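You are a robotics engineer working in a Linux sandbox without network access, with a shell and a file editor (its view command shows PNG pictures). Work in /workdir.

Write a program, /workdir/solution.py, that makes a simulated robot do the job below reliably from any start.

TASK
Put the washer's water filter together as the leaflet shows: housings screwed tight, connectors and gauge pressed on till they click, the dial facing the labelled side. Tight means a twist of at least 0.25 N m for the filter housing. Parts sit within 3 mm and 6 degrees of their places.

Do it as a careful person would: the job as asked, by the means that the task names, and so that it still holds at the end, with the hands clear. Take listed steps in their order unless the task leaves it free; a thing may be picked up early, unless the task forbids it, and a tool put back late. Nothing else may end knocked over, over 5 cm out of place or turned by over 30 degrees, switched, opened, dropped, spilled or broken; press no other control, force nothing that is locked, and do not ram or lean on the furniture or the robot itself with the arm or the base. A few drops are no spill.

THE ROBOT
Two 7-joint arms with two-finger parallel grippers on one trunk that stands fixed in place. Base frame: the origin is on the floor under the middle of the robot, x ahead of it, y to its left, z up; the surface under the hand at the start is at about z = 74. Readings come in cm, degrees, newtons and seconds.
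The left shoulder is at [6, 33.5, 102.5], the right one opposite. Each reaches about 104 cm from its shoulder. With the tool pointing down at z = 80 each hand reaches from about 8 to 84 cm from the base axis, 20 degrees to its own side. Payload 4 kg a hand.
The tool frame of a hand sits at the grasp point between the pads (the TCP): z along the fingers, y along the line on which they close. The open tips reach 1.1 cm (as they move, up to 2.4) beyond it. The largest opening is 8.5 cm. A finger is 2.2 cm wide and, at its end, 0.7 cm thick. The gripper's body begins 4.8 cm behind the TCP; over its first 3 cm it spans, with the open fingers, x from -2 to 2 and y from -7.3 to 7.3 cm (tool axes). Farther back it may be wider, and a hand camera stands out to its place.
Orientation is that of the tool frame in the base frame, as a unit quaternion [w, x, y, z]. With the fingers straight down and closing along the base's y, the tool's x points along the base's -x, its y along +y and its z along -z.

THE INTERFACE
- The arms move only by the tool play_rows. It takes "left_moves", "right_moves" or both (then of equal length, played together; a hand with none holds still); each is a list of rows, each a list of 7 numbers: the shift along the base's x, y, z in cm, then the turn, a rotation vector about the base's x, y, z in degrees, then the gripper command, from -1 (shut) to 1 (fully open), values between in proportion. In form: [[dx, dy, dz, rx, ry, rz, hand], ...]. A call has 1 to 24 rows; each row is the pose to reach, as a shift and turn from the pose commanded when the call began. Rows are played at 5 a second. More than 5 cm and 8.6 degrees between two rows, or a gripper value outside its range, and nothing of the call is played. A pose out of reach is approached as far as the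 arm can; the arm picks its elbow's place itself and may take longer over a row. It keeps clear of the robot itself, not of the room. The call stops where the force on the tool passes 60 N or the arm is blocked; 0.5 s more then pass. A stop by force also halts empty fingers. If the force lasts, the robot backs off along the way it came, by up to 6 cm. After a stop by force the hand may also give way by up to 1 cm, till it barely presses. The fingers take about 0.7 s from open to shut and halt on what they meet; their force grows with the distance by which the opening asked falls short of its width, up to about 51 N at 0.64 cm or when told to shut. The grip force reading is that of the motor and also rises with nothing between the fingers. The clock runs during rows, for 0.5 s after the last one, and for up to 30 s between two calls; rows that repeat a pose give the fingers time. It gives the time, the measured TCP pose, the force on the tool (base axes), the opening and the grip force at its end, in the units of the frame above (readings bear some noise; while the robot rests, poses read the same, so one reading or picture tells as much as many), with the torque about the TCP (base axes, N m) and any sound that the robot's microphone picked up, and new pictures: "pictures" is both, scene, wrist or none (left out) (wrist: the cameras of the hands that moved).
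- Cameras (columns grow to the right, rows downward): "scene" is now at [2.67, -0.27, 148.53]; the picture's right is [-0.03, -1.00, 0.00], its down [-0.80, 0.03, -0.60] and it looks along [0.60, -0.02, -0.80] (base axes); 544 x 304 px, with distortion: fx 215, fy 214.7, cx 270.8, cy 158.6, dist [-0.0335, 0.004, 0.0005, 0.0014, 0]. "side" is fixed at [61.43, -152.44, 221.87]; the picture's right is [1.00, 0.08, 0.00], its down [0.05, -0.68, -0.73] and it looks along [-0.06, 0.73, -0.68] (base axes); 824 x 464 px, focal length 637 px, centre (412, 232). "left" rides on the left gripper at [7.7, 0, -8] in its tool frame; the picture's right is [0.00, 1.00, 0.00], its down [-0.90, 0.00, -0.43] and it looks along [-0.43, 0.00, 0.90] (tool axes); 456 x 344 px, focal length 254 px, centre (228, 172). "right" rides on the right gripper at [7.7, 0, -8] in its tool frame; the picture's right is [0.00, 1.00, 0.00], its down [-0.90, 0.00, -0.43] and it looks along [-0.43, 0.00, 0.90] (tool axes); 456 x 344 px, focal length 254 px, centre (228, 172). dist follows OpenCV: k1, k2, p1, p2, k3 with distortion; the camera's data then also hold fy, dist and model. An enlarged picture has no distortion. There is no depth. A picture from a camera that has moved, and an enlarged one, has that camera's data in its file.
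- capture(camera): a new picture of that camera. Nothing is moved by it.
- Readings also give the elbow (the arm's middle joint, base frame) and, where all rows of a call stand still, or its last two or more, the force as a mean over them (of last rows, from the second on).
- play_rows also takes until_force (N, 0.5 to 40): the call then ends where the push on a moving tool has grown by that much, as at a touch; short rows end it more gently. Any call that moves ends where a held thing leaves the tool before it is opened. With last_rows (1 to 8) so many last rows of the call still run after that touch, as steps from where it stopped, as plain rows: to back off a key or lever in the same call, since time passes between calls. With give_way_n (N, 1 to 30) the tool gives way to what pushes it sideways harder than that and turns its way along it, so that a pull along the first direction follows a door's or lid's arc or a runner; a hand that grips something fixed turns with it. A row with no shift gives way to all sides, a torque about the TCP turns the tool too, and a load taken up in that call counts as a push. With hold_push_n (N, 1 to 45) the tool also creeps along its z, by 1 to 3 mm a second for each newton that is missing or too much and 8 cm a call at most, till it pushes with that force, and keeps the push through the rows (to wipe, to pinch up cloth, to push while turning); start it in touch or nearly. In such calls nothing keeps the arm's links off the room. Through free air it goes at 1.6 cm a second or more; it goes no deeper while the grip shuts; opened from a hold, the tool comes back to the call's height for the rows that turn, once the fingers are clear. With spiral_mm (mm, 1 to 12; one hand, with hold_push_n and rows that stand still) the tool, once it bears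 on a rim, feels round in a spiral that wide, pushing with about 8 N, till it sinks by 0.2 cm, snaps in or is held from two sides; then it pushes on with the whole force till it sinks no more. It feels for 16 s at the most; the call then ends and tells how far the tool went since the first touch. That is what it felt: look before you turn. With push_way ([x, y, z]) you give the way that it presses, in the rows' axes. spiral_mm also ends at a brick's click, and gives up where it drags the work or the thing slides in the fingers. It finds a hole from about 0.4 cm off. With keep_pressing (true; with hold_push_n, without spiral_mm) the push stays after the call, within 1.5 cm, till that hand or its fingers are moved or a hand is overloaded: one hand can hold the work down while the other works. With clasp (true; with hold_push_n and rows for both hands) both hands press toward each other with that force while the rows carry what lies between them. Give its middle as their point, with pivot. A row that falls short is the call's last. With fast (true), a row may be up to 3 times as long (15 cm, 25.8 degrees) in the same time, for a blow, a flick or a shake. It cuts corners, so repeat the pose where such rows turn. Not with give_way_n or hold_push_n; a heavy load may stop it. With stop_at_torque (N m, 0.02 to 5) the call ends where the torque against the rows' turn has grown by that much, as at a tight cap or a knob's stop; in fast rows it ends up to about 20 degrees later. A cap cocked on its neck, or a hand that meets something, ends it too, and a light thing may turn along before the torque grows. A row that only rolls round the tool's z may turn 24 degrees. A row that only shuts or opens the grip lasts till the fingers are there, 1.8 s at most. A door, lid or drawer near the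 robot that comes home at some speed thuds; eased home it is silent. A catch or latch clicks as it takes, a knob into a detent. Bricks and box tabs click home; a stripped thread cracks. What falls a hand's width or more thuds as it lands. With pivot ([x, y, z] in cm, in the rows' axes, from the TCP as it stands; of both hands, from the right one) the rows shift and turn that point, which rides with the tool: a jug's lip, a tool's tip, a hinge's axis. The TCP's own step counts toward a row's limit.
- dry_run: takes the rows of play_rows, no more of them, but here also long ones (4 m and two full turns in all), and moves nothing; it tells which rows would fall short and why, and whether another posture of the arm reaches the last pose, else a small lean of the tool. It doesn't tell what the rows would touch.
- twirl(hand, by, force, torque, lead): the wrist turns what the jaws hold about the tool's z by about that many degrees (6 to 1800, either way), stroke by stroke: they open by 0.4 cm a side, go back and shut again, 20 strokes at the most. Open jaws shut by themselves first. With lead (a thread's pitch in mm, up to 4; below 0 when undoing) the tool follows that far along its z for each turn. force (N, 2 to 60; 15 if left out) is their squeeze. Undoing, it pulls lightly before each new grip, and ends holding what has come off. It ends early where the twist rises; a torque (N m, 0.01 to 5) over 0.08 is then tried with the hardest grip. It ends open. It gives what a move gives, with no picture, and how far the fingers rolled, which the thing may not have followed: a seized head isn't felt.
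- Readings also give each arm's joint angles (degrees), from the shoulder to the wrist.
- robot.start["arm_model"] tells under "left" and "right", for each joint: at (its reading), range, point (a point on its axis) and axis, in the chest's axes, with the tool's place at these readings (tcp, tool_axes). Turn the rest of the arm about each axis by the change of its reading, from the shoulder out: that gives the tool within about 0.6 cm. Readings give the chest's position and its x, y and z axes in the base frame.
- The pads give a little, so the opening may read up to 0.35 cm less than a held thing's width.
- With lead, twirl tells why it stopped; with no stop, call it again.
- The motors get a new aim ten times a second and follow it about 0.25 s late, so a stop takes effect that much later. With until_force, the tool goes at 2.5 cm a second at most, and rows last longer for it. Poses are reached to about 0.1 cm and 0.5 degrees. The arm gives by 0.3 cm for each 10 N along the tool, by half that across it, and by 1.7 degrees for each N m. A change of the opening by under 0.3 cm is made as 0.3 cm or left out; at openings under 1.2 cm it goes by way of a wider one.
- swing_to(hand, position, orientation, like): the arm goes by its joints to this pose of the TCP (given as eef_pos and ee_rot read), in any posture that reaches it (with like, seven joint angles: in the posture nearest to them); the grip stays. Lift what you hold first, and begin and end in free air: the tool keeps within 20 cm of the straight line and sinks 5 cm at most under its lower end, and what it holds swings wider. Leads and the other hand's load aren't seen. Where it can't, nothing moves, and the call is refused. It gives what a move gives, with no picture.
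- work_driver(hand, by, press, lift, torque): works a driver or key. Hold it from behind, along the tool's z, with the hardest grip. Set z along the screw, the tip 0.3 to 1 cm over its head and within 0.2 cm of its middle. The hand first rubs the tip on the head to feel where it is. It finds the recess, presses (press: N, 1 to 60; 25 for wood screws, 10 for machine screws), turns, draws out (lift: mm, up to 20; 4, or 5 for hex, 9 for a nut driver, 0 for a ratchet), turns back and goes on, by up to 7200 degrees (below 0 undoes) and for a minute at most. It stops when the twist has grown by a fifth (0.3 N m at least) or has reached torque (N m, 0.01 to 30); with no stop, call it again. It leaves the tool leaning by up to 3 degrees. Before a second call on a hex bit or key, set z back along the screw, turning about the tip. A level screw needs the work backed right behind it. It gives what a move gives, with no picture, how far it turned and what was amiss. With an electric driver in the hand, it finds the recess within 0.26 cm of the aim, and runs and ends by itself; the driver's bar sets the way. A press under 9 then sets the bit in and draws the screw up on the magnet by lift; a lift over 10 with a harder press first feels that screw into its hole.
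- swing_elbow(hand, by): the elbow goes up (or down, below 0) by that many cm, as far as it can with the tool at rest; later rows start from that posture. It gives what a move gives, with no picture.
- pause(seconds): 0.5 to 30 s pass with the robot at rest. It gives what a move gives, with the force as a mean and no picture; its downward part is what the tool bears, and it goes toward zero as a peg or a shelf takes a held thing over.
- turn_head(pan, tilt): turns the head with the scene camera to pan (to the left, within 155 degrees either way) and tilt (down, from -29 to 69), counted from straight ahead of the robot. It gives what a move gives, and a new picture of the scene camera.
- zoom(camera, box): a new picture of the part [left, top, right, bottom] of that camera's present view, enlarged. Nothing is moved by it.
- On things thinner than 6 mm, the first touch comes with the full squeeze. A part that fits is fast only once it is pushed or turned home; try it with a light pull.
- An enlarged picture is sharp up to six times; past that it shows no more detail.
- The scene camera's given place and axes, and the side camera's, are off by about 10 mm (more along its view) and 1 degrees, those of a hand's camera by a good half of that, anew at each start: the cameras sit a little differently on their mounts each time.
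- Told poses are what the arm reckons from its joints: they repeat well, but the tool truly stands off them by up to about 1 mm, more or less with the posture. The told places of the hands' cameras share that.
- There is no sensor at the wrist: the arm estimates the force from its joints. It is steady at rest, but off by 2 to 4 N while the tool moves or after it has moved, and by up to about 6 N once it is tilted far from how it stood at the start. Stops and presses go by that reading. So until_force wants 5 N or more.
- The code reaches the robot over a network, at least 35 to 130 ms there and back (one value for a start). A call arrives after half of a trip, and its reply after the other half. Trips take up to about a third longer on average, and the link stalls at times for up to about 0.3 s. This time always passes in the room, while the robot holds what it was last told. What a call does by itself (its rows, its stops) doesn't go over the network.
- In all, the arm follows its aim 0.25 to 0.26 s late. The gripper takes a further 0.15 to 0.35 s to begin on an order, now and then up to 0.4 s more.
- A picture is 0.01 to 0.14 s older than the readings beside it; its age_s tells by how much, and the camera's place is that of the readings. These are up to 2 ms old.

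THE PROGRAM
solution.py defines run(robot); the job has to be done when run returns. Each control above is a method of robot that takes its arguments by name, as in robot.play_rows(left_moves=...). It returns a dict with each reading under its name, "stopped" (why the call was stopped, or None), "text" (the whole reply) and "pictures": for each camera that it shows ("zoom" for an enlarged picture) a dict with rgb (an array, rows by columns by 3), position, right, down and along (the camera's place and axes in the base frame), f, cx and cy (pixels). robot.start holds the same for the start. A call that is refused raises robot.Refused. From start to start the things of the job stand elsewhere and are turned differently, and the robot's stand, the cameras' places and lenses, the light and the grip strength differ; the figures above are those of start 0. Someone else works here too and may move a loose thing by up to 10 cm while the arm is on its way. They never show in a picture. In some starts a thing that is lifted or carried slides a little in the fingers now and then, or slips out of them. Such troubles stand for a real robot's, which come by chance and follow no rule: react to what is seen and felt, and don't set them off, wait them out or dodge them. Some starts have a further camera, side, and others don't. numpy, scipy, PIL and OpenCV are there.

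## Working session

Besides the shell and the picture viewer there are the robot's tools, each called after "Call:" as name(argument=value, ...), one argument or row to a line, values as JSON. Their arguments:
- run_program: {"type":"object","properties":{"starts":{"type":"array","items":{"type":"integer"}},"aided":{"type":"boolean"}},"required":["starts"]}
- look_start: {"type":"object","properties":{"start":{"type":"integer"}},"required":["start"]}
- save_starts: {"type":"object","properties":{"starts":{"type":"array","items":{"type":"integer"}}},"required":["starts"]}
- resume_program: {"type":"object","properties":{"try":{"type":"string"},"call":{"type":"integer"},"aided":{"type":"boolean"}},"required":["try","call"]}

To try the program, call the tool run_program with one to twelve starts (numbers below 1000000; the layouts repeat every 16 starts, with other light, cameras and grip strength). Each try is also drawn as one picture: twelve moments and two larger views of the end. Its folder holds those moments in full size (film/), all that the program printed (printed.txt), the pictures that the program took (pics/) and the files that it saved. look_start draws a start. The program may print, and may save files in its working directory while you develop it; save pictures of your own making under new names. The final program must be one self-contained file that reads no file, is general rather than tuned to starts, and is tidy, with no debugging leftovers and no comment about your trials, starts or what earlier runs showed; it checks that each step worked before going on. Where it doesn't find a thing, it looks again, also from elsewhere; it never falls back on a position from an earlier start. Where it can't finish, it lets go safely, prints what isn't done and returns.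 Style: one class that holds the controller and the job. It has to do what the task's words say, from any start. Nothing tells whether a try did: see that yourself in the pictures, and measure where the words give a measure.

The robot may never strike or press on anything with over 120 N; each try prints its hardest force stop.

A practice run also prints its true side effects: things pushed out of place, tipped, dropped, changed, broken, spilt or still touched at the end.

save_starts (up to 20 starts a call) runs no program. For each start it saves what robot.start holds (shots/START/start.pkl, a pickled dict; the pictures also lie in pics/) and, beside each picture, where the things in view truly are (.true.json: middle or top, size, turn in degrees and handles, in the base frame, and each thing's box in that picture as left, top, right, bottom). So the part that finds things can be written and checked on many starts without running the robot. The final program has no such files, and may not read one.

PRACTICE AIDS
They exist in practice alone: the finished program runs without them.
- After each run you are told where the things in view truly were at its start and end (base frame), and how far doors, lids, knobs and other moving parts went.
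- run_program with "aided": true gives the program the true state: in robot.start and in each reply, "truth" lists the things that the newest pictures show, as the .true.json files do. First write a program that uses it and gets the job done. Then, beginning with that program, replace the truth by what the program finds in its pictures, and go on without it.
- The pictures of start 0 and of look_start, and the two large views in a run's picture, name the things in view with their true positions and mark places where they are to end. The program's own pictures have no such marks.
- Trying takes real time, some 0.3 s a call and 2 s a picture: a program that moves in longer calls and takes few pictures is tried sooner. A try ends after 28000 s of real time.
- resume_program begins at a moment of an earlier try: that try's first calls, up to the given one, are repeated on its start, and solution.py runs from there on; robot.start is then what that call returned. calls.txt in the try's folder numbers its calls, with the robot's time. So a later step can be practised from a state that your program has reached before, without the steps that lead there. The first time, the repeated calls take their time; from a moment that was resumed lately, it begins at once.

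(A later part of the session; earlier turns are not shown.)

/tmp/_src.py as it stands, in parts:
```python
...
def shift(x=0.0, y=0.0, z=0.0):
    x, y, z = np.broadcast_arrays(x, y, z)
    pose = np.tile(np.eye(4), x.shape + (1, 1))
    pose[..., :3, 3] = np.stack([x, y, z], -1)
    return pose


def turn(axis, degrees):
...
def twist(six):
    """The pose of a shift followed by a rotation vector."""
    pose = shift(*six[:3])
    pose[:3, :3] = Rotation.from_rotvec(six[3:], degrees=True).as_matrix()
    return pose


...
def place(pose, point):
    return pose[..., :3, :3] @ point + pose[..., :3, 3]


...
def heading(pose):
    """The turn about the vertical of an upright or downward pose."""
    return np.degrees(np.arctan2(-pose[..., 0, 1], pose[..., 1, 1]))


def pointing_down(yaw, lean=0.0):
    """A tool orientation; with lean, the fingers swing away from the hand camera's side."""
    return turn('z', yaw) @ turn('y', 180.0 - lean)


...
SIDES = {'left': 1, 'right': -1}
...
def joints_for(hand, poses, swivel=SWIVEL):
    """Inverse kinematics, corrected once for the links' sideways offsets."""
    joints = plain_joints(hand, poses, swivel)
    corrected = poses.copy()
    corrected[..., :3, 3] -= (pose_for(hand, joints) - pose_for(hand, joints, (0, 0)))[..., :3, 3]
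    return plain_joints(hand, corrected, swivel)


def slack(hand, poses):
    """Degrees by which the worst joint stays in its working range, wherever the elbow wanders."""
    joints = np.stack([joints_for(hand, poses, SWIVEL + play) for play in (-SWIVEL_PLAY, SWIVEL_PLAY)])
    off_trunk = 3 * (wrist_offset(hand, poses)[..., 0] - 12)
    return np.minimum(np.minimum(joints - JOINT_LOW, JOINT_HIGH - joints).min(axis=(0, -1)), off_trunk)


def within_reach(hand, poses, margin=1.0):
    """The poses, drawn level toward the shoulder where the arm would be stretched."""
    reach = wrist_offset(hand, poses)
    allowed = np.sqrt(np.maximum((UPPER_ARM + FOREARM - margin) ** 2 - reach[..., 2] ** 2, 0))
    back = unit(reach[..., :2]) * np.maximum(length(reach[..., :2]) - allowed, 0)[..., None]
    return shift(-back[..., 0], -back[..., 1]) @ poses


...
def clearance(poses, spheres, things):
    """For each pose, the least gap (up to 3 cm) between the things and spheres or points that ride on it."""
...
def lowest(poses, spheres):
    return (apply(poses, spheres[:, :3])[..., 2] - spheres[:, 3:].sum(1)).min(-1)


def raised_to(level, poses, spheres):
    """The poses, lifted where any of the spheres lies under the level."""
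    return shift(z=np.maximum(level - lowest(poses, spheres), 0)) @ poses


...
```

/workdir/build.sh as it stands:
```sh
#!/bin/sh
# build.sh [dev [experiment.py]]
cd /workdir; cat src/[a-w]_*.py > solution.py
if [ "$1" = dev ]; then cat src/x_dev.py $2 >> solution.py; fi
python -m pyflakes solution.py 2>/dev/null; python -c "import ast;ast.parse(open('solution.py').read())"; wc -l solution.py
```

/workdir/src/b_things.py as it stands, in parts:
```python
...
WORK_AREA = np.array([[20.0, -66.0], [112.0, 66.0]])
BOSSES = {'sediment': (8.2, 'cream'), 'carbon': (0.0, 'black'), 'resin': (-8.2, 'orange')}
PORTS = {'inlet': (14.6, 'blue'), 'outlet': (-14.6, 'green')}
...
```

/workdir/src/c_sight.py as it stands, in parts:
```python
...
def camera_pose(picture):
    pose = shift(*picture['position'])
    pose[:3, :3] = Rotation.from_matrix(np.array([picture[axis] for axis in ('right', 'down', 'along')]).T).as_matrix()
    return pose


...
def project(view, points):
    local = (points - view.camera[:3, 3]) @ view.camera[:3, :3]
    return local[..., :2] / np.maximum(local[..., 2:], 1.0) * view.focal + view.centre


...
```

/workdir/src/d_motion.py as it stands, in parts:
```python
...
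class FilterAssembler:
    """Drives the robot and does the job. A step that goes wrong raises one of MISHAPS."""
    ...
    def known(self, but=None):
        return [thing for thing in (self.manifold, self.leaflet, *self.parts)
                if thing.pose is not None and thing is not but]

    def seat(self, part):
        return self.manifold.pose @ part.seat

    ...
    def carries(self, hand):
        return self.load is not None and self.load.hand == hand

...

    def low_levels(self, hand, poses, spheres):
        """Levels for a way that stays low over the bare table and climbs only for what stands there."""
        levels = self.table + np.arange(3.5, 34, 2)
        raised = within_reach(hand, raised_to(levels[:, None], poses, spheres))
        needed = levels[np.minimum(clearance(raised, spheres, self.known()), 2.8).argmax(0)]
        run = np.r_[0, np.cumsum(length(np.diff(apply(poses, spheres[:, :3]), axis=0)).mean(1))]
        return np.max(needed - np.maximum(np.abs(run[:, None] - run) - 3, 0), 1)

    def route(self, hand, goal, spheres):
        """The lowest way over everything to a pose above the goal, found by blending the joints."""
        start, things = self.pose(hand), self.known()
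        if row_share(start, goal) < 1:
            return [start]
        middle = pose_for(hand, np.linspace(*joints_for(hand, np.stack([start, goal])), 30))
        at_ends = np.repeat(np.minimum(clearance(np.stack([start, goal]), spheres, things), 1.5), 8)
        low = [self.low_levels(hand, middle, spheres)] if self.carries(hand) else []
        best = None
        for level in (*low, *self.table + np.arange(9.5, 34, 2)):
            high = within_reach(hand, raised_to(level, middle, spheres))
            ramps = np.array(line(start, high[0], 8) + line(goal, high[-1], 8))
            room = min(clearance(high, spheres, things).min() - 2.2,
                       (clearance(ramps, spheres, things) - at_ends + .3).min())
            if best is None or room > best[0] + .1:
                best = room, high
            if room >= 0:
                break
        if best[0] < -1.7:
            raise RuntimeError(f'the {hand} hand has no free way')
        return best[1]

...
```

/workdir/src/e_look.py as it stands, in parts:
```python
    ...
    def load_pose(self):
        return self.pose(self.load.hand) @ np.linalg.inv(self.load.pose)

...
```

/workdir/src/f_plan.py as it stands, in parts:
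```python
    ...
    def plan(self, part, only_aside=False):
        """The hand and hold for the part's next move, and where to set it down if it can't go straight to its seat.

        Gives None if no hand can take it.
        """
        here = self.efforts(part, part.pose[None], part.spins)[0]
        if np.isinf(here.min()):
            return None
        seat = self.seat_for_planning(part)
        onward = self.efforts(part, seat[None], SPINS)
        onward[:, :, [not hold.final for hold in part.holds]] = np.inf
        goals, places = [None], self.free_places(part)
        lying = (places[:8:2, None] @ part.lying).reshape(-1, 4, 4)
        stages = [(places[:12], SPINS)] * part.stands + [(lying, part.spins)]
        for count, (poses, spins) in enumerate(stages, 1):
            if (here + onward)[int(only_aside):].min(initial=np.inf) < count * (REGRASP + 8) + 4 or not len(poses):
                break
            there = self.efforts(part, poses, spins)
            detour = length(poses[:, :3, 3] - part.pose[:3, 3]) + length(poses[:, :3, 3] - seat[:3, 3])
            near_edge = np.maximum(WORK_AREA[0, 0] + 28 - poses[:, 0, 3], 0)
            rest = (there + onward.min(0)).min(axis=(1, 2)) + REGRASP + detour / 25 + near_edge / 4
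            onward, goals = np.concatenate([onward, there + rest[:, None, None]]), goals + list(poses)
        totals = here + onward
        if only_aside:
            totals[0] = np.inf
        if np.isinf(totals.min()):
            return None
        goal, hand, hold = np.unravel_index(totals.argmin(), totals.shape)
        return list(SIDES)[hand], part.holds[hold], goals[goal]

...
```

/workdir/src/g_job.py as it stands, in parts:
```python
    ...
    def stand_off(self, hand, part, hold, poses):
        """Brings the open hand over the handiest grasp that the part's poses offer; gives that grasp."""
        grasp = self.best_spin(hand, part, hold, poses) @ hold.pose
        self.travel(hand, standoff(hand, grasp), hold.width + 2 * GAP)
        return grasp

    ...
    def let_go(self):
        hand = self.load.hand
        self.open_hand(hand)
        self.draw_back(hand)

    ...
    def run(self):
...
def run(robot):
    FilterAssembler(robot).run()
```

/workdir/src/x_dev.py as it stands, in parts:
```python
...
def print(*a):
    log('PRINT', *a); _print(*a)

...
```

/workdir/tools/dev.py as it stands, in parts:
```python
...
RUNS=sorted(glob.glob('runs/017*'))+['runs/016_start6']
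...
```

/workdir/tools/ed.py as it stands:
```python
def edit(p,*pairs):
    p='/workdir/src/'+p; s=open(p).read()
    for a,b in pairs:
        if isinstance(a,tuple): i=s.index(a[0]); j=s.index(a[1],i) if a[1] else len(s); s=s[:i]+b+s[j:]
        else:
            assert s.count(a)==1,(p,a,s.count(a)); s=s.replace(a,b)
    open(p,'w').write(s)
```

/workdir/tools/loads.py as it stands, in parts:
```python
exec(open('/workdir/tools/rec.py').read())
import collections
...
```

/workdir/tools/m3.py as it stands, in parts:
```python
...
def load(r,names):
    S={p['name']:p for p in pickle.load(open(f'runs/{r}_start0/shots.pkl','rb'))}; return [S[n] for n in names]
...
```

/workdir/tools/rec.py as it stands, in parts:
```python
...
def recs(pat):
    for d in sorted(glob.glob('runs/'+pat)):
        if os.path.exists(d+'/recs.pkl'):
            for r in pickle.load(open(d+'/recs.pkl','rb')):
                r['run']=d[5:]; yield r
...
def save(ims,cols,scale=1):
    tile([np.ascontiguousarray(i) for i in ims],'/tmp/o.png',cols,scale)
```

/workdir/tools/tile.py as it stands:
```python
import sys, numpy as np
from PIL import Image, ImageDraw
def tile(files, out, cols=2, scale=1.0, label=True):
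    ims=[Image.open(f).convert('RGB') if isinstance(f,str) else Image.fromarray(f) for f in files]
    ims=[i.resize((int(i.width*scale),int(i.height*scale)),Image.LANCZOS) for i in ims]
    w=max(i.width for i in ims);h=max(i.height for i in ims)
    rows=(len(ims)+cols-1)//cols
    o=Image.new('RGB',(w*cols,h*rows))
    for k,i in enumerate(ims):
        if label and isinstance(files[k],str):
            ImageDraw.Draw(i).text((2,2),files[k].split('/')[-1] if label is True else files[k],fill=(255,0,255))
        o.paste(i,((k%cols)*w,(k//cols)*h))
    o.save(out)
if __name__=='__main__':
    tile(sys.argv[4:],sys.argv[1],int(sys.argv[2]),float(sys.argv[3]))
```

```bash
cd /workdir && for f in runs/021_*/log.txt runs/024_*/log.txt runs/028_*/log.txt; do awk -v f=$f '/PLAN/ {if (s) {print f, "|", prev, "->", substr($0, index($0," at ")+4, 34); s=0}; prev=substr($0, index($0,"PLAN")+5, 10) substr($0, index($0," at ")+3, 32) " to " substr($0, index($0," w ")+7, 24)} /PRINT.*(slipped|left the tool)/ {s=1} /not to be seen/ {if (s) {print f, "|", prev, "LOST"; s=0}}' $f; done | sed 's/runs.//; s/.log.txt//; s/_start/:/; s/  */ /g' | cut -c1-150
```

```text
021:0 | housing of [58.15 25.01 76.84] tilt 90 err to [60. 28. 74.02] til -> [41.07 37.91 76.84] tilt 90 err [-
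021:10 | sediment c [ 79.18 -12.55 77.99] tilt 0 e to seat 0.8s -> [ 69.44 -29.42 77.99] tilt 0 err 
021:13 | housing of [59.96 34.92 78.95] tilt 0 err to seat 0.6s -> [64.24 45.71 76.82] tilt 90 err [-
021:2 | carbon car [ 62.39 -44.26 78.01] tilt 0 e to seat 0.6s -> [ 62.55 -44.38 78.01] tilt 0 err 
021:6 | outlet con [36.5 -4.77 75.38] tilt 90 err to [40. 7. 74.] tilt 0 2. -> [44.92 -8.27 75.38] tilt 90 err [-
021:6 | gauge at [ [ 58.13 -27.57 74.96] tilt 90 to seat 1.6s -> [62.88 -4.83 75.32] tilt 76 err [ 
021:9 | resin cart [ 68.52 -41.88 77.99] tilt 0 e to seat 0.5s -> [ 73.66 -39.01 75.87] tilt 90 err
021:9 | housing of [68.79 20.68 76.81] tilt 90 err to [45. 7. 73.99] til -> [74.67 18.62 76.81] tilt 90 err [ 
021:9 | strainer a [ 86.52 -49.8 75.59] tilt 0 e to [50. 7. 73.99] til -> [82.17 3.61 74.69] tilt 90 err [-
021:9 | inlet conn [ 86.66 -36.78 75.36] tilt 90 to [50. 14. 73.99] til -> [ 88.37 -43.03 75.36] tilt 90 err
024:0 | housing of [40.12 7.01 78.92] tilt 0 err to seat 0.9s -> [32.82 1.17 76.83] tilt 90 err [-
024:0 | inlet conn [65.07 27.96 77.03] tilt 0 err to seat 0.8s -> [62.81 24.46 75.39] tilt 90 err [ 
024:12 | housing of [68.83 42.17 76.81] tilt 90 err to [60. 28. 73.98] til -> [50.61 43.9 76.8 ] tilt 90 err [-
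024:13 | housing of [ 65.04 -35.06 78.87] tilt 0 e to seat 0.8s -> [ 65. -34.92 78.82] tilt 0 err 
024:13 | outlet con [ 49.72 -13.37 75.37] tilt 90 to [ 45. -14. 74.] tilt 0 -> [48.86 -0.93 75.37] tilt 90 err [-
024:2 | carbon car [ 62.34 -44.25 78. ] tilt 0 e to seat 1.0s -> [ 67.42 -39.23 75.89] tilt 90 err
024:6 | sealing ri [67.58 -1.72 75.45] tilt 0 err to seat 0.3s -> [ 71.28 -41.72 78. ] tilt 0 err 
024:9 | sediment c [ 79.61 -23.36 77.98] tilt 0 e to seat 1.1s -> [82.05 -6.79 75.87] tilt 90 err [-
024:9 | inlet conn [39.95 7. 76.97] tilt 0 err to seat 0.8s -> [41.74 5.97 75.36] tilt 90 err [ 
024:9 | inlet conn [41.74 5.97 75.36] tilt 90 err to [50. 14. 73.98] til -> [54.34 17.62 75.36] tilt 90 err [ 
028:0 | housing of [ 60.22 -36.98 78.85] tilt 0 e to seat 1.4s -> [ 51.13 -35.23 76.84] tilt 90 err
028:10 | sealing ri [72.44 15.67 75.44] tilt 0 err to seat 0.3s -> [72.45 6.96 75.44] tilt 0 err [-0
028:2 | housing of [78.79 24.63 76.83] tilt 90 err to [65. 28. 74.] tilt 0 3. -> [55.98 19.51 76.82] tilt 90 err [-
028:2 | housing of [55.98 19.51 76.82] tilt 90 err to [60. 21. 74.] tilt 0 6. -> [71.36 13.56 76.83] tilt 90 err [-
028:2 | housing of [71.36 13.56 76.83] tilt 90 err to [65. 21. 74.] tilt 0 3. -> [66.07 21.47 76.83] tilt 90 err [-
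028:6 | housing of [43.82 9.81 76.82] tilt 90 err to [ 50. -35. 74.] tilt 0 -> [ 58.79 -16.41 80.3 ] tilt 90 err
028:7 | housing of [65.04 35.02 76.87] tilt 90 err to [65. 35. 73.99] til -> [49.13 36.07 76.81] tilt 90 err [-
028:9 | carbon car [ 45.43 -38.5 77.99] tilt 0 e to seat 1.3s -> [ 45.66 -38.54 77.99] tilt 0 err 
```

```bash
cd /workdir && grep -H "inspect" runs/02[1458]_*/log.txt | grep "true tilt 1[0-9][0-9]" | sed 's/runs.//; s/.log.txt//' | cut -c1-170 | head -20; cat tools/rec.py; python - <<'EOF'
import json,glob
f=glob.glob('/workdir/shots/2/pics/*scene*.true.json')[0]
d=json.load(open(f))
ts=d if isinstance(d,list) else d.get('things',d)
for t in ts:
    if 'strainer' in t['name'] or 'carbon' in t['name']: print(t)
EOF
```

```text
021_start2:[310 t=774]  inspect (array([ 0.04, -0.  ,  0.  ]), np.float64(0.83)) at [61.01  6.67 79.12] tilt 0 err [0.01 0.07 0.02] true tilt 180
021_start9:[161 t=229]  inspect (array([-0.  ,  0.1 , -0.03]), np.float64(0.86)) at [ 60.97 -16.09  82.26] tilt 0 err [-0.03  0.21 -0.14] true tilt 178
024_start2:[177 t=259]  inspect (array([ 0.09, -0.02, -0.05]), np.float64(0.84)) at [61.05 -7.96 82.25] tilt 0 err [ 0.05  0.04 -0.05] true tilt 180
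024_start2:[332 t=812]  inspect (array([-0.01,  0.02,  0.01]), np.float64(0.83)) at [60.96  6.7  79.11] tilt 0 err [-0.04  0.1   0.01] true tilt 180
024_start9:[147 t=219]  inspect (array([ 0.01, -0.07,  0.01]), np.float64(0.65)) at [61.01  0.19 82.29] tilt 0 err [ 0.01 -0.01 -0.01] true tilt 180
025_start10:[206 t=312]  inspect (array([ 0.04,  0.02, -0.19]), np.float64(0.77)) at [60.91 10.14 82.09] tilt 1 err [-0.09 -0.06 -0.21] true tilt 180
025_start35:[174 t=261]  inspect (array([-0.01,  0.02,  0.09]), np.float64(0.9)) at [56.04  1.97 82.39] tilt 0 err [ 0.04 -0.03  0.09] true tilt 180
025_start35:[248 t=368]  inspect (array([0.07, 0.08, 0.02]), np.float64(0.91)) at [56.1  -6.15 82.32] tilt 0 err [0.1  0.05 0.02] true tilt 180
025_start37:[156 t=227]  inspect (array([ 0.09,  0.06, -0.03]), np.float64(0.83)) at [56.06 15.21 82.27] tilt 0 err [ 0.06  0.01 -0.03] true tilt 180
025_start43:[156 t=251]  inspect (array([-0.04,  0.01,  0.03]), np.float64(0.84)) at [55.98 10.18 82.31] tilt 0 err [-0.02 -0.02  0.01] true tilt 179
025_start46:[173 t=250]  inspect (array([ 0.14, -0.13,  0.05]), np.float64(0.84)) at [61.1  -6.27 82.34] tilt 0 err [ 0.1  -0.07  0.04] true tilt 180
025_start47:[103 t=164]  inspect (array([-0.08, -0.08, -0.01]), np.float64(0.77)) at [60.88  0.13 76.9 ] tilt 0 err [-0.12 -0.07  0.  ] true tilt 180
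025_start47:[261 t=398]  inspect (array([-0.01,  0.04, -0.14]), np.float64(0.83)) at [ 60.95 -16.17  82.18] tilt 0 err [-0.05  0.03 -0.12] true tilt 180
025_start6:[190 t=287]  inspect (array([-0.06,  0.04, -0.02]), np.float64(0.84)) at [56.01  2.   82.29] tilt 1 err [ 0.01 -0.   -0.01] true tilt 180
028_start0:[408 t=951]  inspect (array([-0.02, -0.  , -0.05]), np.float64(0.77)) at [55.98 11.58 79.07] tilt 0 err [-0.02 -0.02 -0.03] true tilt 180
only='abcdefg'
exec(open('/workdir/tools/dev.py').read())
parts=parts_in_order()
def truth_of(r,part,c):
    word={'ring':'ring','housing':'housing'}.get(part.kind,part.name)
    ts=[t for t in r['truth'] or [] if word in t['name']]
    return min(ts,key=lambda t:length(c-t['centre'])) if ts else None
def recs(pat):
    for d in sorted(glob.glob('runs/'+pat)):
        if os.path.exists(d+'/recs.pkl'):
            for r in pickle.load(open(d+'/recs.pkl','rb')):
                r['run']=d[5:]; yield r
class Fake(FilterAssembler):
    def __init__(s,r):
        super().__init__(SimpleNamespace(start={}))
        s.r=r; s.mount_error[r['hand']]=r['err']
        for t,p in zip((s.manifold,s.leaflet,*s.parts),r['poses']): t.pose=p
        s.table=s.manifold.pose[2,3]
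        s.state[r['hand']+'_width']=r['width']
        if r['load']: s.load=SimpleNamespace(hand=r['hand'],part=s.parts[r['load'][0]],pose=r['load'][1],hold=SimpleNamespace(width=r['width']))
    def call(s,*a,**k): return {'pictures':{s.r['hand']:s.r['pic']}}
    def pose(s,h): return s.r['tool']
def save(ims,cols,scale=1):
    tile([np.ascontiguousarray(i) for i in ims],'/tmp/o.png',cols,scale)
{'name': 'carbon cartridge', 'centre': [62.4, -44.3, 78.0], 'size': [3.8, 3.8, 8.0], 'yaw': 157.0, 'tilt': 0, 'foot_top_z': [74.0, 82.0], 'box': [311, 94, 323, 114]}
{'name': 'mesh strainer', 'centre': [68.2, -16.2, 74.7], 'size': [1.4, 1.4, 3.2], 'yaw': 91.0, 'tilt': 90, 'foot_top_z': [73.9, 75.5]}
```

```bash
cd /workdir && cat > /tmp/s.py <<'EOF'
exec(open('/workdir/tools/rec.py').read())
ims=[]
for pat in ('024_start2','028_start0','024_start12','028_start2'):
    for r in recs(pat):
        if r['tag'] in ('inspect strainer',) or (r['tag']=='locate strainer' and pat.endswith('start2') ):
            t=[t for t in r['truth'] if 'strainer' in t['name']]
            if not t: continue
            t=t[0]
            v=SimpleNamespace(camera=camera_pose(r['pic'])@r['err'],focal=r['pic']['f'],centre=np.array([r['pic']['cx'],r['pic']['cy']]))
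            p=project(v,np.array(t['centre'])).astype(int)
            im=r['pic']['rgb'][max(p[1]-35,0):p[1]+35,max(p[0]-35,0):p[0]+35]
            im=cv2.resize(im,(280,280),interpolation=cv2.INTER_CUBIC)
            cv2.putText(im,f"{r['run']} {t['tilt']}",(2,14),0,.5,(255,0,255),1); ims.append(im)
save(ims,4)
EOF
python /tmp/s.py; ls view | head -40
```

```text
P.pkl
P2.pkl
a.png
b.png
c117.png
c126.png
cams.pkl
cams2.pkl
f.png
found.pkl
pos.pkl
stat.pkl
```

View /tmp/o.png

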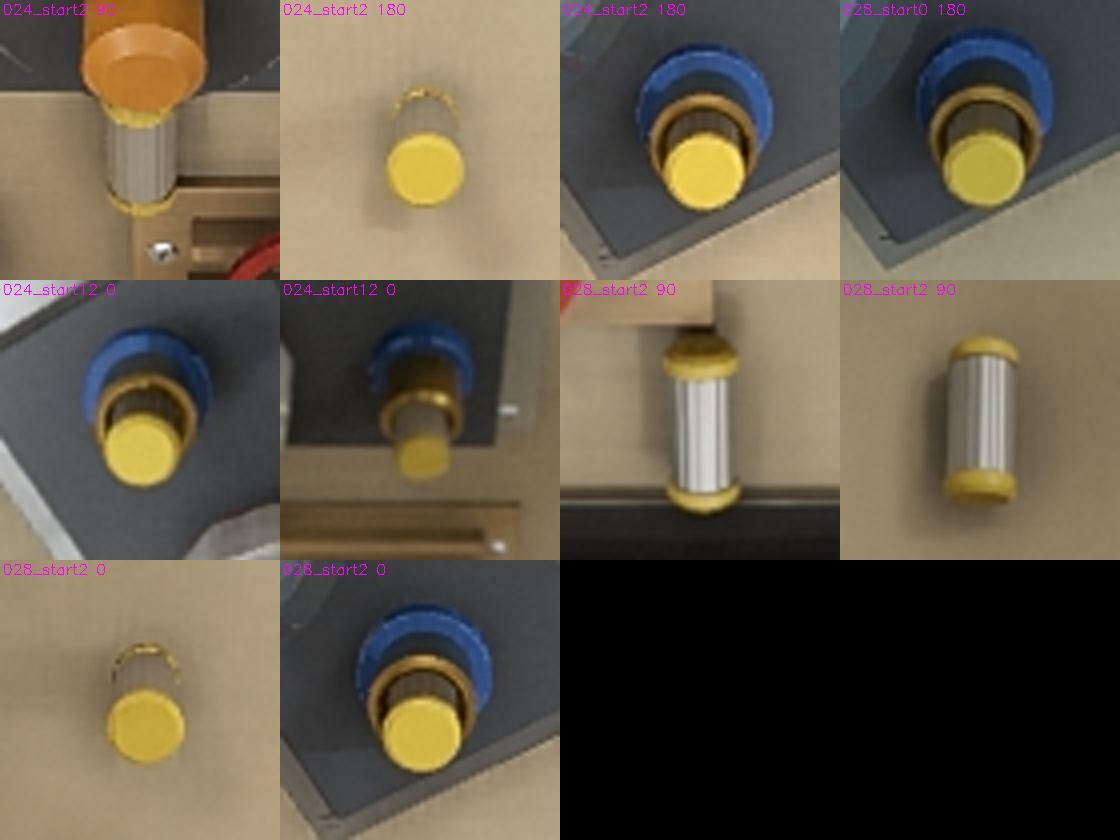

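```bash
cd /workdir && ls tools shots | tr '\n' ' '; cat tools/dev.py; cat tools/plans.py; nproc
```

```text
shots: 0 1 10 11 12 13 14 15 2 3 4 5 6 7 8 9  tools: cal.py dev.py dims.py drops.py ed.py heads.py insp.py loads.py locs.py m1.py m2.py m3.py m4.py meas.py moved.py parts.py plans.py rec.py slips.py tight.py tile.py import pickle,sys,glob,time,os
os.chdir('/workdir'); sys.path.insert(0,'/workdir/tools')
from tile import tile
_src=''.join(open(f).read() for f in sorted(glob.glob('/workdir/src/[a-w]_*.py')) if 'only' not in globals() or os.path.basename(f)[0] in only)
open('/tmp/_src.py','w').write(_src); exec(compile(_src,'/tmp/_src.py','exec'),globals())
np.set_printoptions(precision=2,suppress=True,linewidth=200)
RUNS=sorted(glob.glob('runs/017*'))+['runs/016_start6']
def shots(d): return pickle.load(open(d+'/shots.pkl','rb'))
def overlay(view,items,k=2,box=None):
    im=cv2.resize((view.rgb*np.array([185,170,140])).clip(0,255).astype(np.uint8),None,fx=k,fy=k,interpolation=cv2.INTER_CUBIC)
    h=cv2.resize(view.hidden.astype(np.uint8),im.shape[1::-1],interpolation=cv2.INTER_NEAREST)>0
    im[h,2]=255
    for pieces,pose in items:
        P,n=outline(view,pieces,pose)
        for u in project(view,apply(pose,P)): cv2.circle(im,tuple((((u+.5)*k-.5)*8).astype(int)),6,(255,0,255),-1,cv2.LINE_AA,3)
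    if box is not None:
        c,r=box; u,v=(project(view,np.array(c))*k).astype(int); im=cv2.getRectSubPix(im,(r,r),(float(u),float(v)))
    return im
import json
def pic_of(path):
    j=json.load(open(path[:-4]+'.json')); j['rgb']=cv2.imread(path)[...,::-1].copy(); return j
def head_views(run,first,known=(),err=np.eye(4)):
    """mosaic and leaflet view from the 7 zooms that begin at picture number first"""
    ps=[pic_of(f'runs/{run}/pics/{first+k:03d}_zoom.png') for k in range(7)]
    vs=[make_view(p,camera_pose(p)@err,known) for p in ps]
    return mosaic(vs[:-1]),vs[-1]
def faults(view,pieces,pose):
    view=close_up(view,pieces,[pose],2,1); labels=draw(view,pieces,pose)[0]*~view.hidden; out={}
    for colour in colours_of(pieces):
        area=np.isin(labels,[k+1 for k,piece in enumerate(pieces) if piece.colour==colour])
        if area.sum()>25:
            r,g,b=np.moveaxis(np.log((view.rgb[area]+.06)/1.06),-1,0)
            out[colour]=(round(float(np.percentile(colour_misses(view.rgb[area],[colour]),35))**.5,1),np.median([r-g,b-g,g],1).round(2).tolist())
    return out
only='abcdefg'
exec(open('/workdir/tools/dev.py').read())
F=pickle.load(open('view/found.pkl','rb'))
for d in RUNS[int(sys.argv[1])::int(sys.argv[2])]:
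    A=FilterAssembler(SimpleNamespace(start={}))
    for t,p in zip((A.manifold,A.leaflet,*A.parts),F[d]): t.pose=p
    for kind in ('ring', 'housing'):
        alike = [part for part in A.parts if part.kind == kind]
        for part, pose in zip(alike, sorted((part.pose for part in alike), key=lambda pose: -pose[1, 3])): part.pose = pose
    print(d,A.manifold.pose[:2,3])
    for p in A.parts:
        worst=0; t0=time.time(); txt=f'  {p.name[-18:]:18} {place(p.pose,p.middle)[:2].round()}'
        try:
            for k in range(4):
                hand,hold,goal=A.plan(p)
                e1=A.effort(hand,p,hold,p.pose@p.spins).min(); G=A.seat_for_planning(p) if goal is None else goal
                e2=A.effort(hand,p,hold,G@SPINS).min()
                txt+=f' | {hand[0]} h{[h is hold for h in p.holds].index(True)} {e1:.0f}+{e2:.0f} '+('seat' if goal is None else f'{"up" if tilt(goal)<5 else "lie"}{goal[:2,3].round()}')
                worst=max(worst,e1-12*(p.kind=="ring"),e2)
                if goal is None: break
                p.pose=goal
        except RuntimeError as e: txt+=' FAIL '+str(e)
        p.pose=A.manifold.pose@p.seat; p.seated=True
        if "FAIL" in txt or txt.count("|")>{"ring":1,"cartridge":1,"strainer":1,"gauge":1}.get(p.kind,2) or worst>9: print(txt,f"{time.time()-t0:.1f}s")
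2
```

```bash
cd /workdir && cat > tools/kin.py <<'EOF'
"""ideal kinematic dry run of the whole job: kin.py known|random first step count"""
only='abcdefg'
import os; os.environ['OMP_NUM_THREADS']='1'; os.environ['OPENBLAS_NUM_THREADS']='1'
exec(open('/workdir/tools/dev.py').read())
F=pickle.load(open('view/found.pkl','rb'))
class Kin(FilterAssembler):
    def __init__(s,poses):
        super().__init__(SimpleNamespace(start={}))
        for t,p in zip((s.manifold,s.leaflet,*s.parts),poses): t.pose=p
        for kind in ('ring','housing'):
            alike=[p for p in s.parts if p.kind==kind]
            for p,q in zip(alike,sorted((p.pose for p in alike),key=lambda q:-q[1,3])): p.pose=q
        s.T={h:shift(36,60*SIDES[h],104)@pointing_down(100*SIDES[h]) for h in SIDES}
        for h in SIDES: s.state[h+'_width']=8.5
        s.carries=[]; s.notes=[]; s.worst=(9,'')
    def pose(s,h): return s.T[h].copy()
    def joints(s,h): return joints_for(h,s.T[h])
    def cramped(s,*a): return False
    def play(s,h,steps,**o):
        T0=s.T[h]
        for st in [*steps,steps[-1],steps[-1],steps[-1]]:
            s.T[h]=shift(*T0[:3,3])@twist(st)@shift(*-T0[:3,3])@T0
            if s.carries(h):
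                p=s.load.part; P=s.load_pose(); s.carries[-1][1].append([*place(P,p.middle),lowest(P,p.points)-s.table])
    def feel(s,h,goal,stride=.5): s.T[h]=goal; return 0
    def grip(s,h,o): s.opening[h]=s.state[h+'_width']=o; return o
    def take(s,h,part,hold,poses):
        s.T[h]=s.stand_off(h,part,hold,poses); s.state[h+'_width']=hold.width
        s.load,part.pose=SimpleNamespace(hand=h,part=part,hold=hold,pose=hold.pose),None; s.carries.append((part.kind,[]))
    def travel(s,h,goal,opening=None):
        super().travel(h,goal,opening)
        if opening is not None: s.state[h+'_width']=s.opening[h]
    def locate(s,h,part): pass
    def measure_load(s): pass
    def seat_seen(s,v,part): return s.seat(part)
    def lower(s,h,part,goal): s.T[h]=goal; return True
    def push_clear(s,part): s.notes.append(f'push {part.name} {place(part.pose,part.middle)[:2].round()}'); super().push_clear(part)
    def fasten(s,part):
        s.let_go(); part.pose,part.seated=s.seat(part),True
    def prepare(s): pass
    def take_up_again(s,part): raise KeyError(part.name)
def random_layout(seed):
    rng=np.random.default_rng(seed); A=FilterAssembler(SimpleNamespace(start={}))
    M=A.manifold.pose=shift(rng.choice([56,61]),rng.choice([-8,-3,2,7]),74)
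    ref=F[RUNS[rng.integers(len(RUNS))]]; A.leaflet.pose=shift(*(M-ref[0])[:3,3])@ref[1]
    for k,p in enumerate(A.parts):
        if p.kind=='ring': p.pose=M@shift(11.5,13.7-8.7*k,1.2); continue
        while True:
            dx,dy=rng.uniform(-23,31),rng.uniform(-2,46) if p.kind=='housing' else rng.uniform(-46,8)
            if np.hypot((dx-3)/32,dy/50)>1.15: continue
            lying=p.kind in('housing','connector','gauge') or p.kind=='strainer' and rng.random()<.2
            rest=p.lying[0] if lying else np.eye(4)
            P=M@shift(dx,dy)@turn('z',rng.uniform(0,360))@rest
            if clearance(P,p.points[::3],A.known()[:1])>.3 and clearance(P,p.points[::3],A.known()[1:])>2: p.pose=P; break
    return [t.pose for t in (A.manifold,A.leaflet,*A.parts)]
if __name__=='__main__':
  for k in range(int(sys.argv[2]),int(sys.argv[4]),int(sys.argv[3])):
    if sys.argv[1]=='known' and k>=len(RUNS): break
    A=Kin(F[RUNS[k]] if sys.argv[1]=='known' else random_layout(k)); out=[]; t0=time.time()
    start={p.name:place(p.pose,p.middle)[:2].round() for p in A.parts}
    _p=print; print=lambda *a: out.append(a[0])
    try: A.run()
    except KeyError as e: out.append(f'FAIL {e} {start[e.args[0]]}')
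    print=_p; edge=A.manifold.pose[0,3]-35; risks=[]
    for kind,tr in A.carries:
        tr=np.array(tr)
        if kind in('ring','gauge'): continue
        d=tr[:,0]-edge; risks.append((np.exp(-d/10).mean(),kind[:4],round(d[0]),round(d.min()),round(d[-1])))
    print(k,'carries',len(A.carries),f'risk {np.mean([r[0] for r in risks]):.3f}',[r[1:] for r in risks if r[3]<15],*A.notes,*[o for o in out if 'put together' not in o],f'{time.time()-t0:.0f}s',flush=True)
EOF
(python tools/kin.py known 0 2 16 > /tmp/k0.txt 2>&1 &) ; sleep 1; python tools/kin.py known 1 2 16 > /tmp/k1.txt 2>&1; sleep 30; cat /tmp/k0.txt /tmp/k1.txt
```

```text
Traceback (most recent call last):
  File "/workdir/tools/kin.py", line 62, in <module>
    try: A.run()
         ~~~~~^^
  File "/tmp/_src.py", line 1631, in run
    self.work_on(part)
    ~~~~~~~~~~~~^^^^^^
  File "/tmp/_src.py", line 1594, in work_on
    self.advance(part, only_aside)
    ~~~~~~~~~~~~^^^^^^^^^^^^^^^^^^
  File "/tmp/_src.py", line 1549, in advance
    if not self.pick(hand, part, hold):
           ~~~~~~~~~^^^^^^^^^^^^^^^^^^
  File "/tmp/_src.py", line 1358, in pick
    self.stand_off(hand, part, hold, part.pose @ part.spins)
    ~~~~~~~~~~~~~~^^^^^^^^^^^^^^^^^^^^^^^^^^^^^^^^^^^^^^^^^^
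  File "/tmp/_src.py", line 1337, in stand_off
    self.travel(hand, standoff(hand, grasp), hold.width + 2 * GAP)
    ~~~~~~~~~~~^^^^^^^^^^^^^^^^^^^^^^^^^^^^^^^^^^^^^^^^^^^^^^^^^^^
  File "/workdir/tools/kin.py", line 31, in travel
    super().travel(h,goal,opening)
    ~~~~~~~~~~~~~~^^^^^^^^^^^^^^^^
  File "/tmp/_src.py", line 956, in travel
    if self.carries(hand):
       ~~~~~~~~~~~~^^^^^^
TypeError: 'list' object is not callable
Traceback (most recent call last):
  File "/workdir/tools/kin.py", line 62, in <module>
    try: A.run()
         ~~~~~^^
  File "/tmp/_src.py", line 1631, in run
    self.work_on(part)
    ~~~~~~~~~~~~^^^^^^
  File "/tmp/_src.py", line 1594, in work_on
    self.advance(part, only_aside)
    ~~~~~~~~~~~~^^^^^^^^^^^^^^^^^^
  File "/tmp/_src.py", line 1549, in advance
    if not self.pick(hand, part, hold):
           ~~~~~~~~~^^^^^^^^^^^^^^^^^^
  File "/tmp/_src.py", line 1358, in pick
    self.stand_off(hand, part, hold, part.pose @ part.spins)
    ~~~~~~~~~~~~~~^^^^^^^^^^^^^^^^^^^^^^^^^^^^^^^^^^^^^^^^^^
  File "/tmp/_src.py", line 1337, in stand_off
    self.travel(hand, standoff(hand, grasp), hold.width + 2 * GAP)
    ~~~~~~~~~~~^^^^^^^^^^^^^^^^^^^^^^^^^^^^^^^^^^^^^^^^^^^^^^^^^^^
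  File "/workdir/tools/kin.py", line 31, in travel
    super().travel(h,goal,opening)
    ~~~~~~~~~~~~~~^^^^^^^^^^^^^^^^
  File "/tmp/_src.py", line 956, in travel
    if self.carries(hand):
       ~~~~~~~~~~~~^^^^^^
TypeError: 'list' object is not callable
```

```bash
cd /workdir && sed -i 's/s\.carries=\[\]/s.trips=[]/; s/s\.carries\[-1\]/s.trips[-1]/; s/s\.carries\.append/s.trips.append/; s/A\.carries/A.trips/g' tools/kin.py && sed -i "s#open('/tmp/_src.py','w').write(_src); ##" tools/dev.py && cp solution.py /tmp/_src.py; python tools/kin.py known 0 2 16 > /tmp/k0.txt 2>&1 & python tools/kin.py known 1 2 16 > /tmp/k1.txt 2>&1; wait; cat /tmp/k0.txt /tmp/k1.txt | tail -40
```

```text
0 carries 19 risk 0.041 [('conn', 13, 13, 34)] 26s
2 carries 22 risk 0.066 [('stra', 24, 10, 19)] 40s
4 carries 22 risk 0.066 [('hous', 13, 5, 24)] 42s
6 carries 19 risk 0.063 [('hous', 34, 9, 19), ('conn', 19, 12, 29)] 29s
8 carries 21 risk 0.052 [('conn', 19, 12, 29)] 38s
10 carries 19 risk 0.053 [('conn', 51, 14, 14), ('conn', 14, 14, 35), ('conn', 24, 11, 29)] 30s
12 carries 19 risk 0.039 [('conn', 29, 14, 29)] 30s
1 carries 18 risk 0.033 [] 22s
3 carries 21 risk 0.048 [('hous', 25, 13, 29)] 38s
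5 carries 19 risk 0.054 [('hous', 13, 1, 19)] 28s
7 carries 20 risk 0.065 [('hous', 23, 14, 19), ('conn', 55, 14, 14), ('conn', 14, 14, 35)] 30s
9 carries 19 risk 0.049 [('hous', 19, 14, 44)] 30s
11 carries 19 risk 0.054 [('conn', 14, 12, 34)] 25s
```

```bash
cd /workdir && python - <<'EOF'
s=open('tools/kin.py').read()
s=s.replace("lowest(P,p.points)-s.table])","lowest(P,p.points)-s.table,slack(h,s.T[h])])")
s=s.replace("d=tr[:,0]-edge; risks","d=np.minimum(tr[:,0]-edge,65-np.abs(tr[:,1]-A.manifold.pose[1,3]+2)); sl.append(round(tr[:,4].min())); hs.append(tr[:,3].mean()); ns.append(len(tr)); risks")
s=s.replace("risks=[]","risks=[]; sl=[]; hs=[]; ns=[]")
s=s.replace("[r[1:] for r","f'h {np.mean(hs):.1f} n {np.mean(ns):.0f} slack',sorted(sl)[:3],[r[1:] for r")
open('tools/kin.py','w').write(s)
EOF
cat > tools/kin.sh <<'EOF'
#!/bin/sh
cd /workdir; python tools/kin.py $1 $2 2 $3 > /tmp/k0.txt 2>&1 & python tools/kin.py $1 $(($2+1)) 2 $3 > /tmp/k1.txt 2>&1; wait; cat /tmp/k0.txt /tmp/k1.txt | sort -n
EOF
chmod +x tools/kin.sh; tools/kin.sh known 0 16
python - <<'EOF'
exec(open('/workdir/tools/ed.py').read())
edit('b_things.py',("BOSSES = {","SAFE_AREA = WORK_AREA + [[28], [-28]]       # what is dropped here hardly rolls off the table\nBOSSES = {"))
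edit('f_plan.py',("np.maximum(WORK_AREA[0, 0] + 28 - poses[:, 0, 3], 0)","np.maximum(SAFE_AREA[0, 0] - poses[:, 0, 3], 0)"))
edit('d_motion.py',("    def low_levels(",'''    def off_the_edge(self, hand, poses, spheres):
        """The way, bowed in from the table's edges as far as the arm allows."""
        places, steps = poses[:, :2, 3], np.arange(len(poses))[:, None]
        straight, bow = np.linspace(places[0], places[-1], len(poses)), np.minimum(steps, steps[::-1])
        inward = places.clip(np.minimum(straight + bow, SAFE_AREA[0]), np.maximum(straight - bow, SAFE_AREA[1]))
        ways = np.array([shift(*share * (inward - places).T) @ poses for share in np.linspace(1, 0, 6)])
        spare = slack(hand, within_reach(hand, raised_to(self.table + 5, ways, spheres))).min(1)
        return ways[np.argmax(spare > min(spare[-1], 8) - 1)]

    def low_levels('''),
("""        low = [self.low_levels(hand, middle, spheres)] if self.carries(hand) else []
        best = None
        for level in (*low, *self.table + np.arange(9.5, 34, 2)):
""","""        levels, best = list(self.table + np.arange(9.5, 34, 2)), None
        if self.carries(hand):
            middle = self.off_the_edge(hand, middle, spheres)
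            levels.insert(0, self.low_levels(hand, middle, spheres))
        for level in levels:
"""))
EOF
./build.sh; cp solution.py /tmp/_src.py; tools/kin.sh known 0 16
```

```text
0 carries 19 risk 0.049 h 6.7 n 31 slack [19, 19, 19] [('conn', 13, 13, 34)] 31s
1 carries 18 risk 0.040 h 7.4 n 34 slack [18, 20, 22] [] 27s
2 carries 22 risk 0.070 h 6.6 n 31 slack [12, 19, 19] [('stra', 24, 10, 19)] 46s
3 carries 21 risk 0.051 h 6.7 n 31 slack [17, 22, 22] [('hous', 24, 13, 29)] 43s
4 carries 22 risk 0.068 h 6.9 n 32 slack [15, 17, 18] [('hous', 13, 5, 23)] 48s
5 carries 19 risk 0.060 h 6.8 n 32 slack [12, 19, 19] [('hous', 13, 1, 19)] 33s
6 carries 19 risk 0.070 h 7.2 n 31 slack [18, 19, 21] [('hous', 34, 9, 19), ('conn', 19, 12, 29)] 32s
7 carries 20 risk 0.066 h 7.4 n 33 slack [14, 19, 20] [('hous', 23, 14, 19), ('conn', 35, 14, 14), ('conn', 14, 14, 35)] 34s
8 carries 21 risk 0.058 h 7.2 n 32 slack [17, 18, 18] [('conn', 19, 12, 29)] 42s
9 carries 19 risk 0.057 h 7.7 n 32 slack [16, 19, 19] [('hous', 19, 14, 32)] 33s
10 carries 19 risk 0.060 h 7.6 n 32 slack [12, 18, 19] [('conn', 28, 14, 14), ('conn', 14, 14, 35), ('conn', 24, 11, 29)] 32s
11 carries 19 risk 0.063 h 7.6 n 34 slack [19, 19, 21] [('conn', 14, 12, 33)] 28s
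12 carries 19 risk 0.049 h 7.2 n 35 slack [14, 16, 20] [('conn', 29, 14, 29)] 31s
1652 solution.py
0 carries 19 risk 0.046 h 6.8 n 31 slack [19, 19, 19] [('conn', 13, 13, 34)] 31s
1 carries 18 risk 0.037 h 7.7 n 34 slack [18, 20, 22] [] 26s
2 carries 22 risk 0.066 h 6.9 n 31 slack [10, 19, 19] [] 46s
3 carries 21 risk 0.044 h 6.7 n 31 slack [17, 21, 22] [] 43s
4 carries 22 risk 0.058 h 7.2 n 33 slack [15, 17, 18] [('hous', 13, 13, 23)] 50s
5 carries 19 risk 0.044 h 6.8 n 32 slack [12, 14, 19] [('hous', 13, 13, 19)] 33s
6 carries 19 risk 0.063 h 7.3 n 31 slack [18, 19, 20] [] 30s
7 carries 20 risk 0.062 h 7.6 n 33 slack [14, 19, 20] [('conn', 35, 14, 14), ('conn', 14, 14, 35)] 35s
8 carries 21 risk 0.055 h 7.3 n 32 slack [17, 18, 18] [] 41s
9 carries 19 risk 0.051 h 7.9 n 33 slack [9, 19, 20] [] 32s
10 carries 19 risk 0.055 h 7.6 n 32 slack [12, 18, 19] [('conn', 28, 14, 14), ('conn', 14, 14, 35)] 30s
11 carries 19 risk 0.058 h 7.7 n 34 slack [19, 19, 21] [('conn', 14, 14, 33)] 27s
12 carries 19 risk 0.045 h 7.3 n 35 slack [14, 16, 20] [] 30s
```

```bash
cd /workdir; tools/kin.sh random 0 100 > /tmp/rand.txt; cut -c1-230 /tmp/rand.txt | grep "FAIL\|push\|Looking\|Stopped\|rror"
```

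```text
Still running in the background as job /tmp/bash_jobs.1000/c2f58ded840c (pid 4608).
```

```bash
cd /workdir && wc -l /tmp/rand.txt; grep "FAIL\|push\|Looking\|Stopped\|rror" /tmp/rand.txt | sed 's/ risk.*slack/ slack/; s/\[(.*)\]//' | cut -c1-260; grep -o "slack \[[-0-9]*" /tmp/rand.txt | cut -d[ -f2 | sort -n | uniq -c | tr '\n' ';'; grep -o "carries [0-9]*" /tmp/rand.txt | sort | uniq -c | tr '\n' ';'
```

```text
100 /tmp/rand.txt
8 carries 20 slack [12, 13, 21] [] push housing of the sediment stage [62. 24.] 33s
10 carries 10 slack [19, 22, 23] [] push housing of the resin stage [90. 30.] push housing of the resin stage [94. 30.] push housing of the resin stage [98. 30.] push housing of the resin stage [102.  30.] push housing of the resin stage [100.  26.] push housi
46 carries 13 slack [10, 13, 14] [] push inlet connector [ 92. -12.] push inlet connector [90. -9.] push inlet connector [94. -9.] push inlet connector [98. -9.] push inlet connector [96. -5.] Looking again, as no hand can get at the inlet connector. FAIL 'inl
57 carries 12 slack [11, 24, 24] [] push strainer [ 86. -17.] push strainer [ 89. -15.] push strainer [ 93. -13.] Looking again, as no hand can get at the strainer. FAIL 'strainer' [ 86. -17.] 23s
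74 carries 5 slack [26, 38] [] push carbon cartridge [85.  3.] Looking again, as no hand can get at the carbon cartridge. FAIL 'carbon cartridge' [85.  3.] 11s
80 carries 19 slack [13, 18, 18]  push gauge [91.  1.] Looking again, as no hand can get at the gauge. FAIL 'gauge' [91.  1.] 46s
81 carries 10 slack [20, 22, 26] [] push housing of the resin stage [83.  9.] Looking again, as no hand can get at the housing of the resin stage. FAIL 'housing of the resin stage' [83.  9.] 19s
83 carries 12 slack [12, 14, 22]  push strainer [89. -8.] Looking again, as no hand can get at the strainer. FAIL 'strainer' [89. -8.] 21s
91 carries 14 slack [11, 15, 15] [] push inlet connector [ 85. -11.] push inlet connector [89. -9.] push inlet connector [92. -7.] Looking again, as no hand can get at the inlet connector. FAIL 'inlet connector' [ 85. -11.] 30s
      1 -30;      1 1;      1 2;      2 3;      1 4;      2 5;      3 6;      2 7;      4 8;      5 9;     18 10;      8 11;     18 12;      9 13;      5 14;      4 15;      6 16;      3 17;      2 18;      2 19;      1 20;      1 21;      1 26;      2 carries 10;      2 carries 12;      1 carries 13;      1 carries 14;     13 carries 18;     37 carries 19;     29 carries 20;     11 carries 21;      3 carries 22;      1 carries 5;
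```

```bash
cd /workdir && cat > /tmp/l.py <<'EOF'
__name__='x'
exec(open('/workdir/tools/kin.py').read())
def near(A,lim):
    out=[]
    for p in A.parts:
        q=place(np.linalg.inv(A.leaflet.pose)@p.pose,p.middle)
        if q[0]>-lim and abs(q[1])<21+lim+6: out.append((p.kind[:4],int(round(q[0])),int(round(q[1]))))
    return out
for d in RUNS:
    A=Kin(F[d]); print(d[5:],A.leaflet.pose[:2,3].round(),round(heading(A.leaflet.pose)),near(A,7))
for k in (10,46,57,74,80,81,83,91):
    A=Kin(random_layout(k)); print(k,A.leaflet.pose[:2,3].round(),near(A,4))
EOF
python /tmp/l.py; grep "slack \[\(-30\|1,\|2,\|3,\)" /tmp/rand.txt | cut -c1-200
```

```text
017_start16 [77. -3.] 11 [('ring', -6, 15), ('cart', -2, -25)]
017_start17 [79. 13.] 16 [('conn', -4, -26)]
017_start18 [88. -4.] -10 [('conn', -5, -15)]
017_start19 [81.  1.] 5 [('gaug', -6, 6)]
017_start20 [80. 12.] -2 [('ring', -7, -14), ('stra', -3, -22), ('gaug', -3, -29)]
017_start23 [84. -2.] 3 []
017_start24 [86. -7.] -1 [('cart', -5, 15), ('conn', -4, -25)]
017_start25 [86.  2.] -7 [('cart', -4, -26)]
017_start26 [88.  6.] 8 []
017_start28 [81. -2.] -2 [('hous', -7, 31), ('hous', -7, 19), ('conn', -6, -9)]
017_start29 [86.  2.] -2 [('cart', -4, -9)]
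017_start31 [88. -6.] 7 []
016_start6 [82.  1.] 0 [('hous', -4, 29)]
10 [86.  6.] [('hous', 6, 23)]
46 [88. 11.] [('conn', 8, -22)]
57 [81.  2.] [('cart', -1, -28), ('stra', 6, -20)]
74 [75. 17.] [('cart', 11, -14), ('cart', 11, -22), ('conn', -1, -29)]
80 [82.  2.] [('gaug', 9, -2)]
81 [77. -3.] [('hous', 8, 10)]
83 [86.  7.] [('cart', 3, -26), ('stra', 5, -15)]
91 [80.  7.] [('conn', 6, -18)]
2 carries 21 risk 0.052 h 7.1 n 34 slack [-30, 11, 11] [] 50s
23 carries 18 risk 0.043 h 7.5 n 34 slack [2, 10, 15] [('hous', 13, 13, 29)] 21s
38 carries 22 risk 0.052 h 6.9 n 30 slack [1, 13, 17] [('cart', 14, 14, 35)] 50s
77 carries 19 risk 0.053 h 7.7 n 32 slack [3, 6, 15] [] 35s
94 carries 19 risk 0.040 h 7.3 n 33 slack [3, 10, 15] [] 39s
```

```bash
cd /workdir && cat > /tmp/l.py <<'EOF'
__name__='x'
exec(open('/workdir/tools/kin.py').read())
class K2(Kin):
    plain=False
    def off_the_edge(s,h,p,sp): return p if s.plain else super().off_the_edge(h,p,sp)
    def route(s,h,goal,sp):
        w=super().route(h,goal,sp)
        if s.load and len(w)>1 and slack(h,w).min()<4:
            s.plain=True; w0=super().route(h,goal,sp); s.plain=False
            k=slack(h,w).argmin()
            print(s.load.part.name,h,'new',slack(h,w).min().round(),'old',slack(h,w0).min().round(),k,w[k,:3,3].round(),w0[k,:3,3].round(),joints_for(h,w[k]).round(),'from',s.T[h][:3,3].round(),'to',goal[:3,3].round())
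        return w
for k in map(int,sys.argv[1:]): K2(random_layout(k)).run()
EOF
python /tmp/l.py 2 23 > /tmp/a.txt & python /tmp/l.py 38 77 94; wait; cat /tmp/a.txt
```

```text
housing of the resin stage left new 1.0 old 20.0 13 [48.  6. 92.] [22.  6. 84.] [ 18.  63. -24.  40.   3. 114. -77.] from [39.  8. 80.] to [40. -6. 83.]
The filter is put together.
strainer right new 3.0 old 22.0 12 [48. -4. 89.] [28. -4. 81.] [ 26.  64. -24.  41.  15. 110.  69.] from [ 37. -12.  79.] to [41. 12. 80.]
The filter is put together.
outlet connector right new 4.0 old 4.0 0 [ 39. -46.  80.] [ 39. -46.  80.] [-25.  38. -37. 139.  95.  50.  20.] from [ 39. -46.  79.] to [ 60. -43.  79.]
The filter is put together.
outlet connector right new -26.0 old -26.0 2 [ 53. -41.  80.] [ 53. -48.  80.] [-40.  41. -34. 130. 146.  21.  58.] from [ 50. -44.  79.] to [ 60. -36.  79.]
The filter is put together.
outlet connector right new 3.0 old 3.0 0 [ 70. -37.  80.] [ 70. -37.  80.] [-20.  49. -29.  97.  80.  24. 104.] from [ 70. -37.  79.] to [ 60. -29.  79.]
The filter is put together.
```

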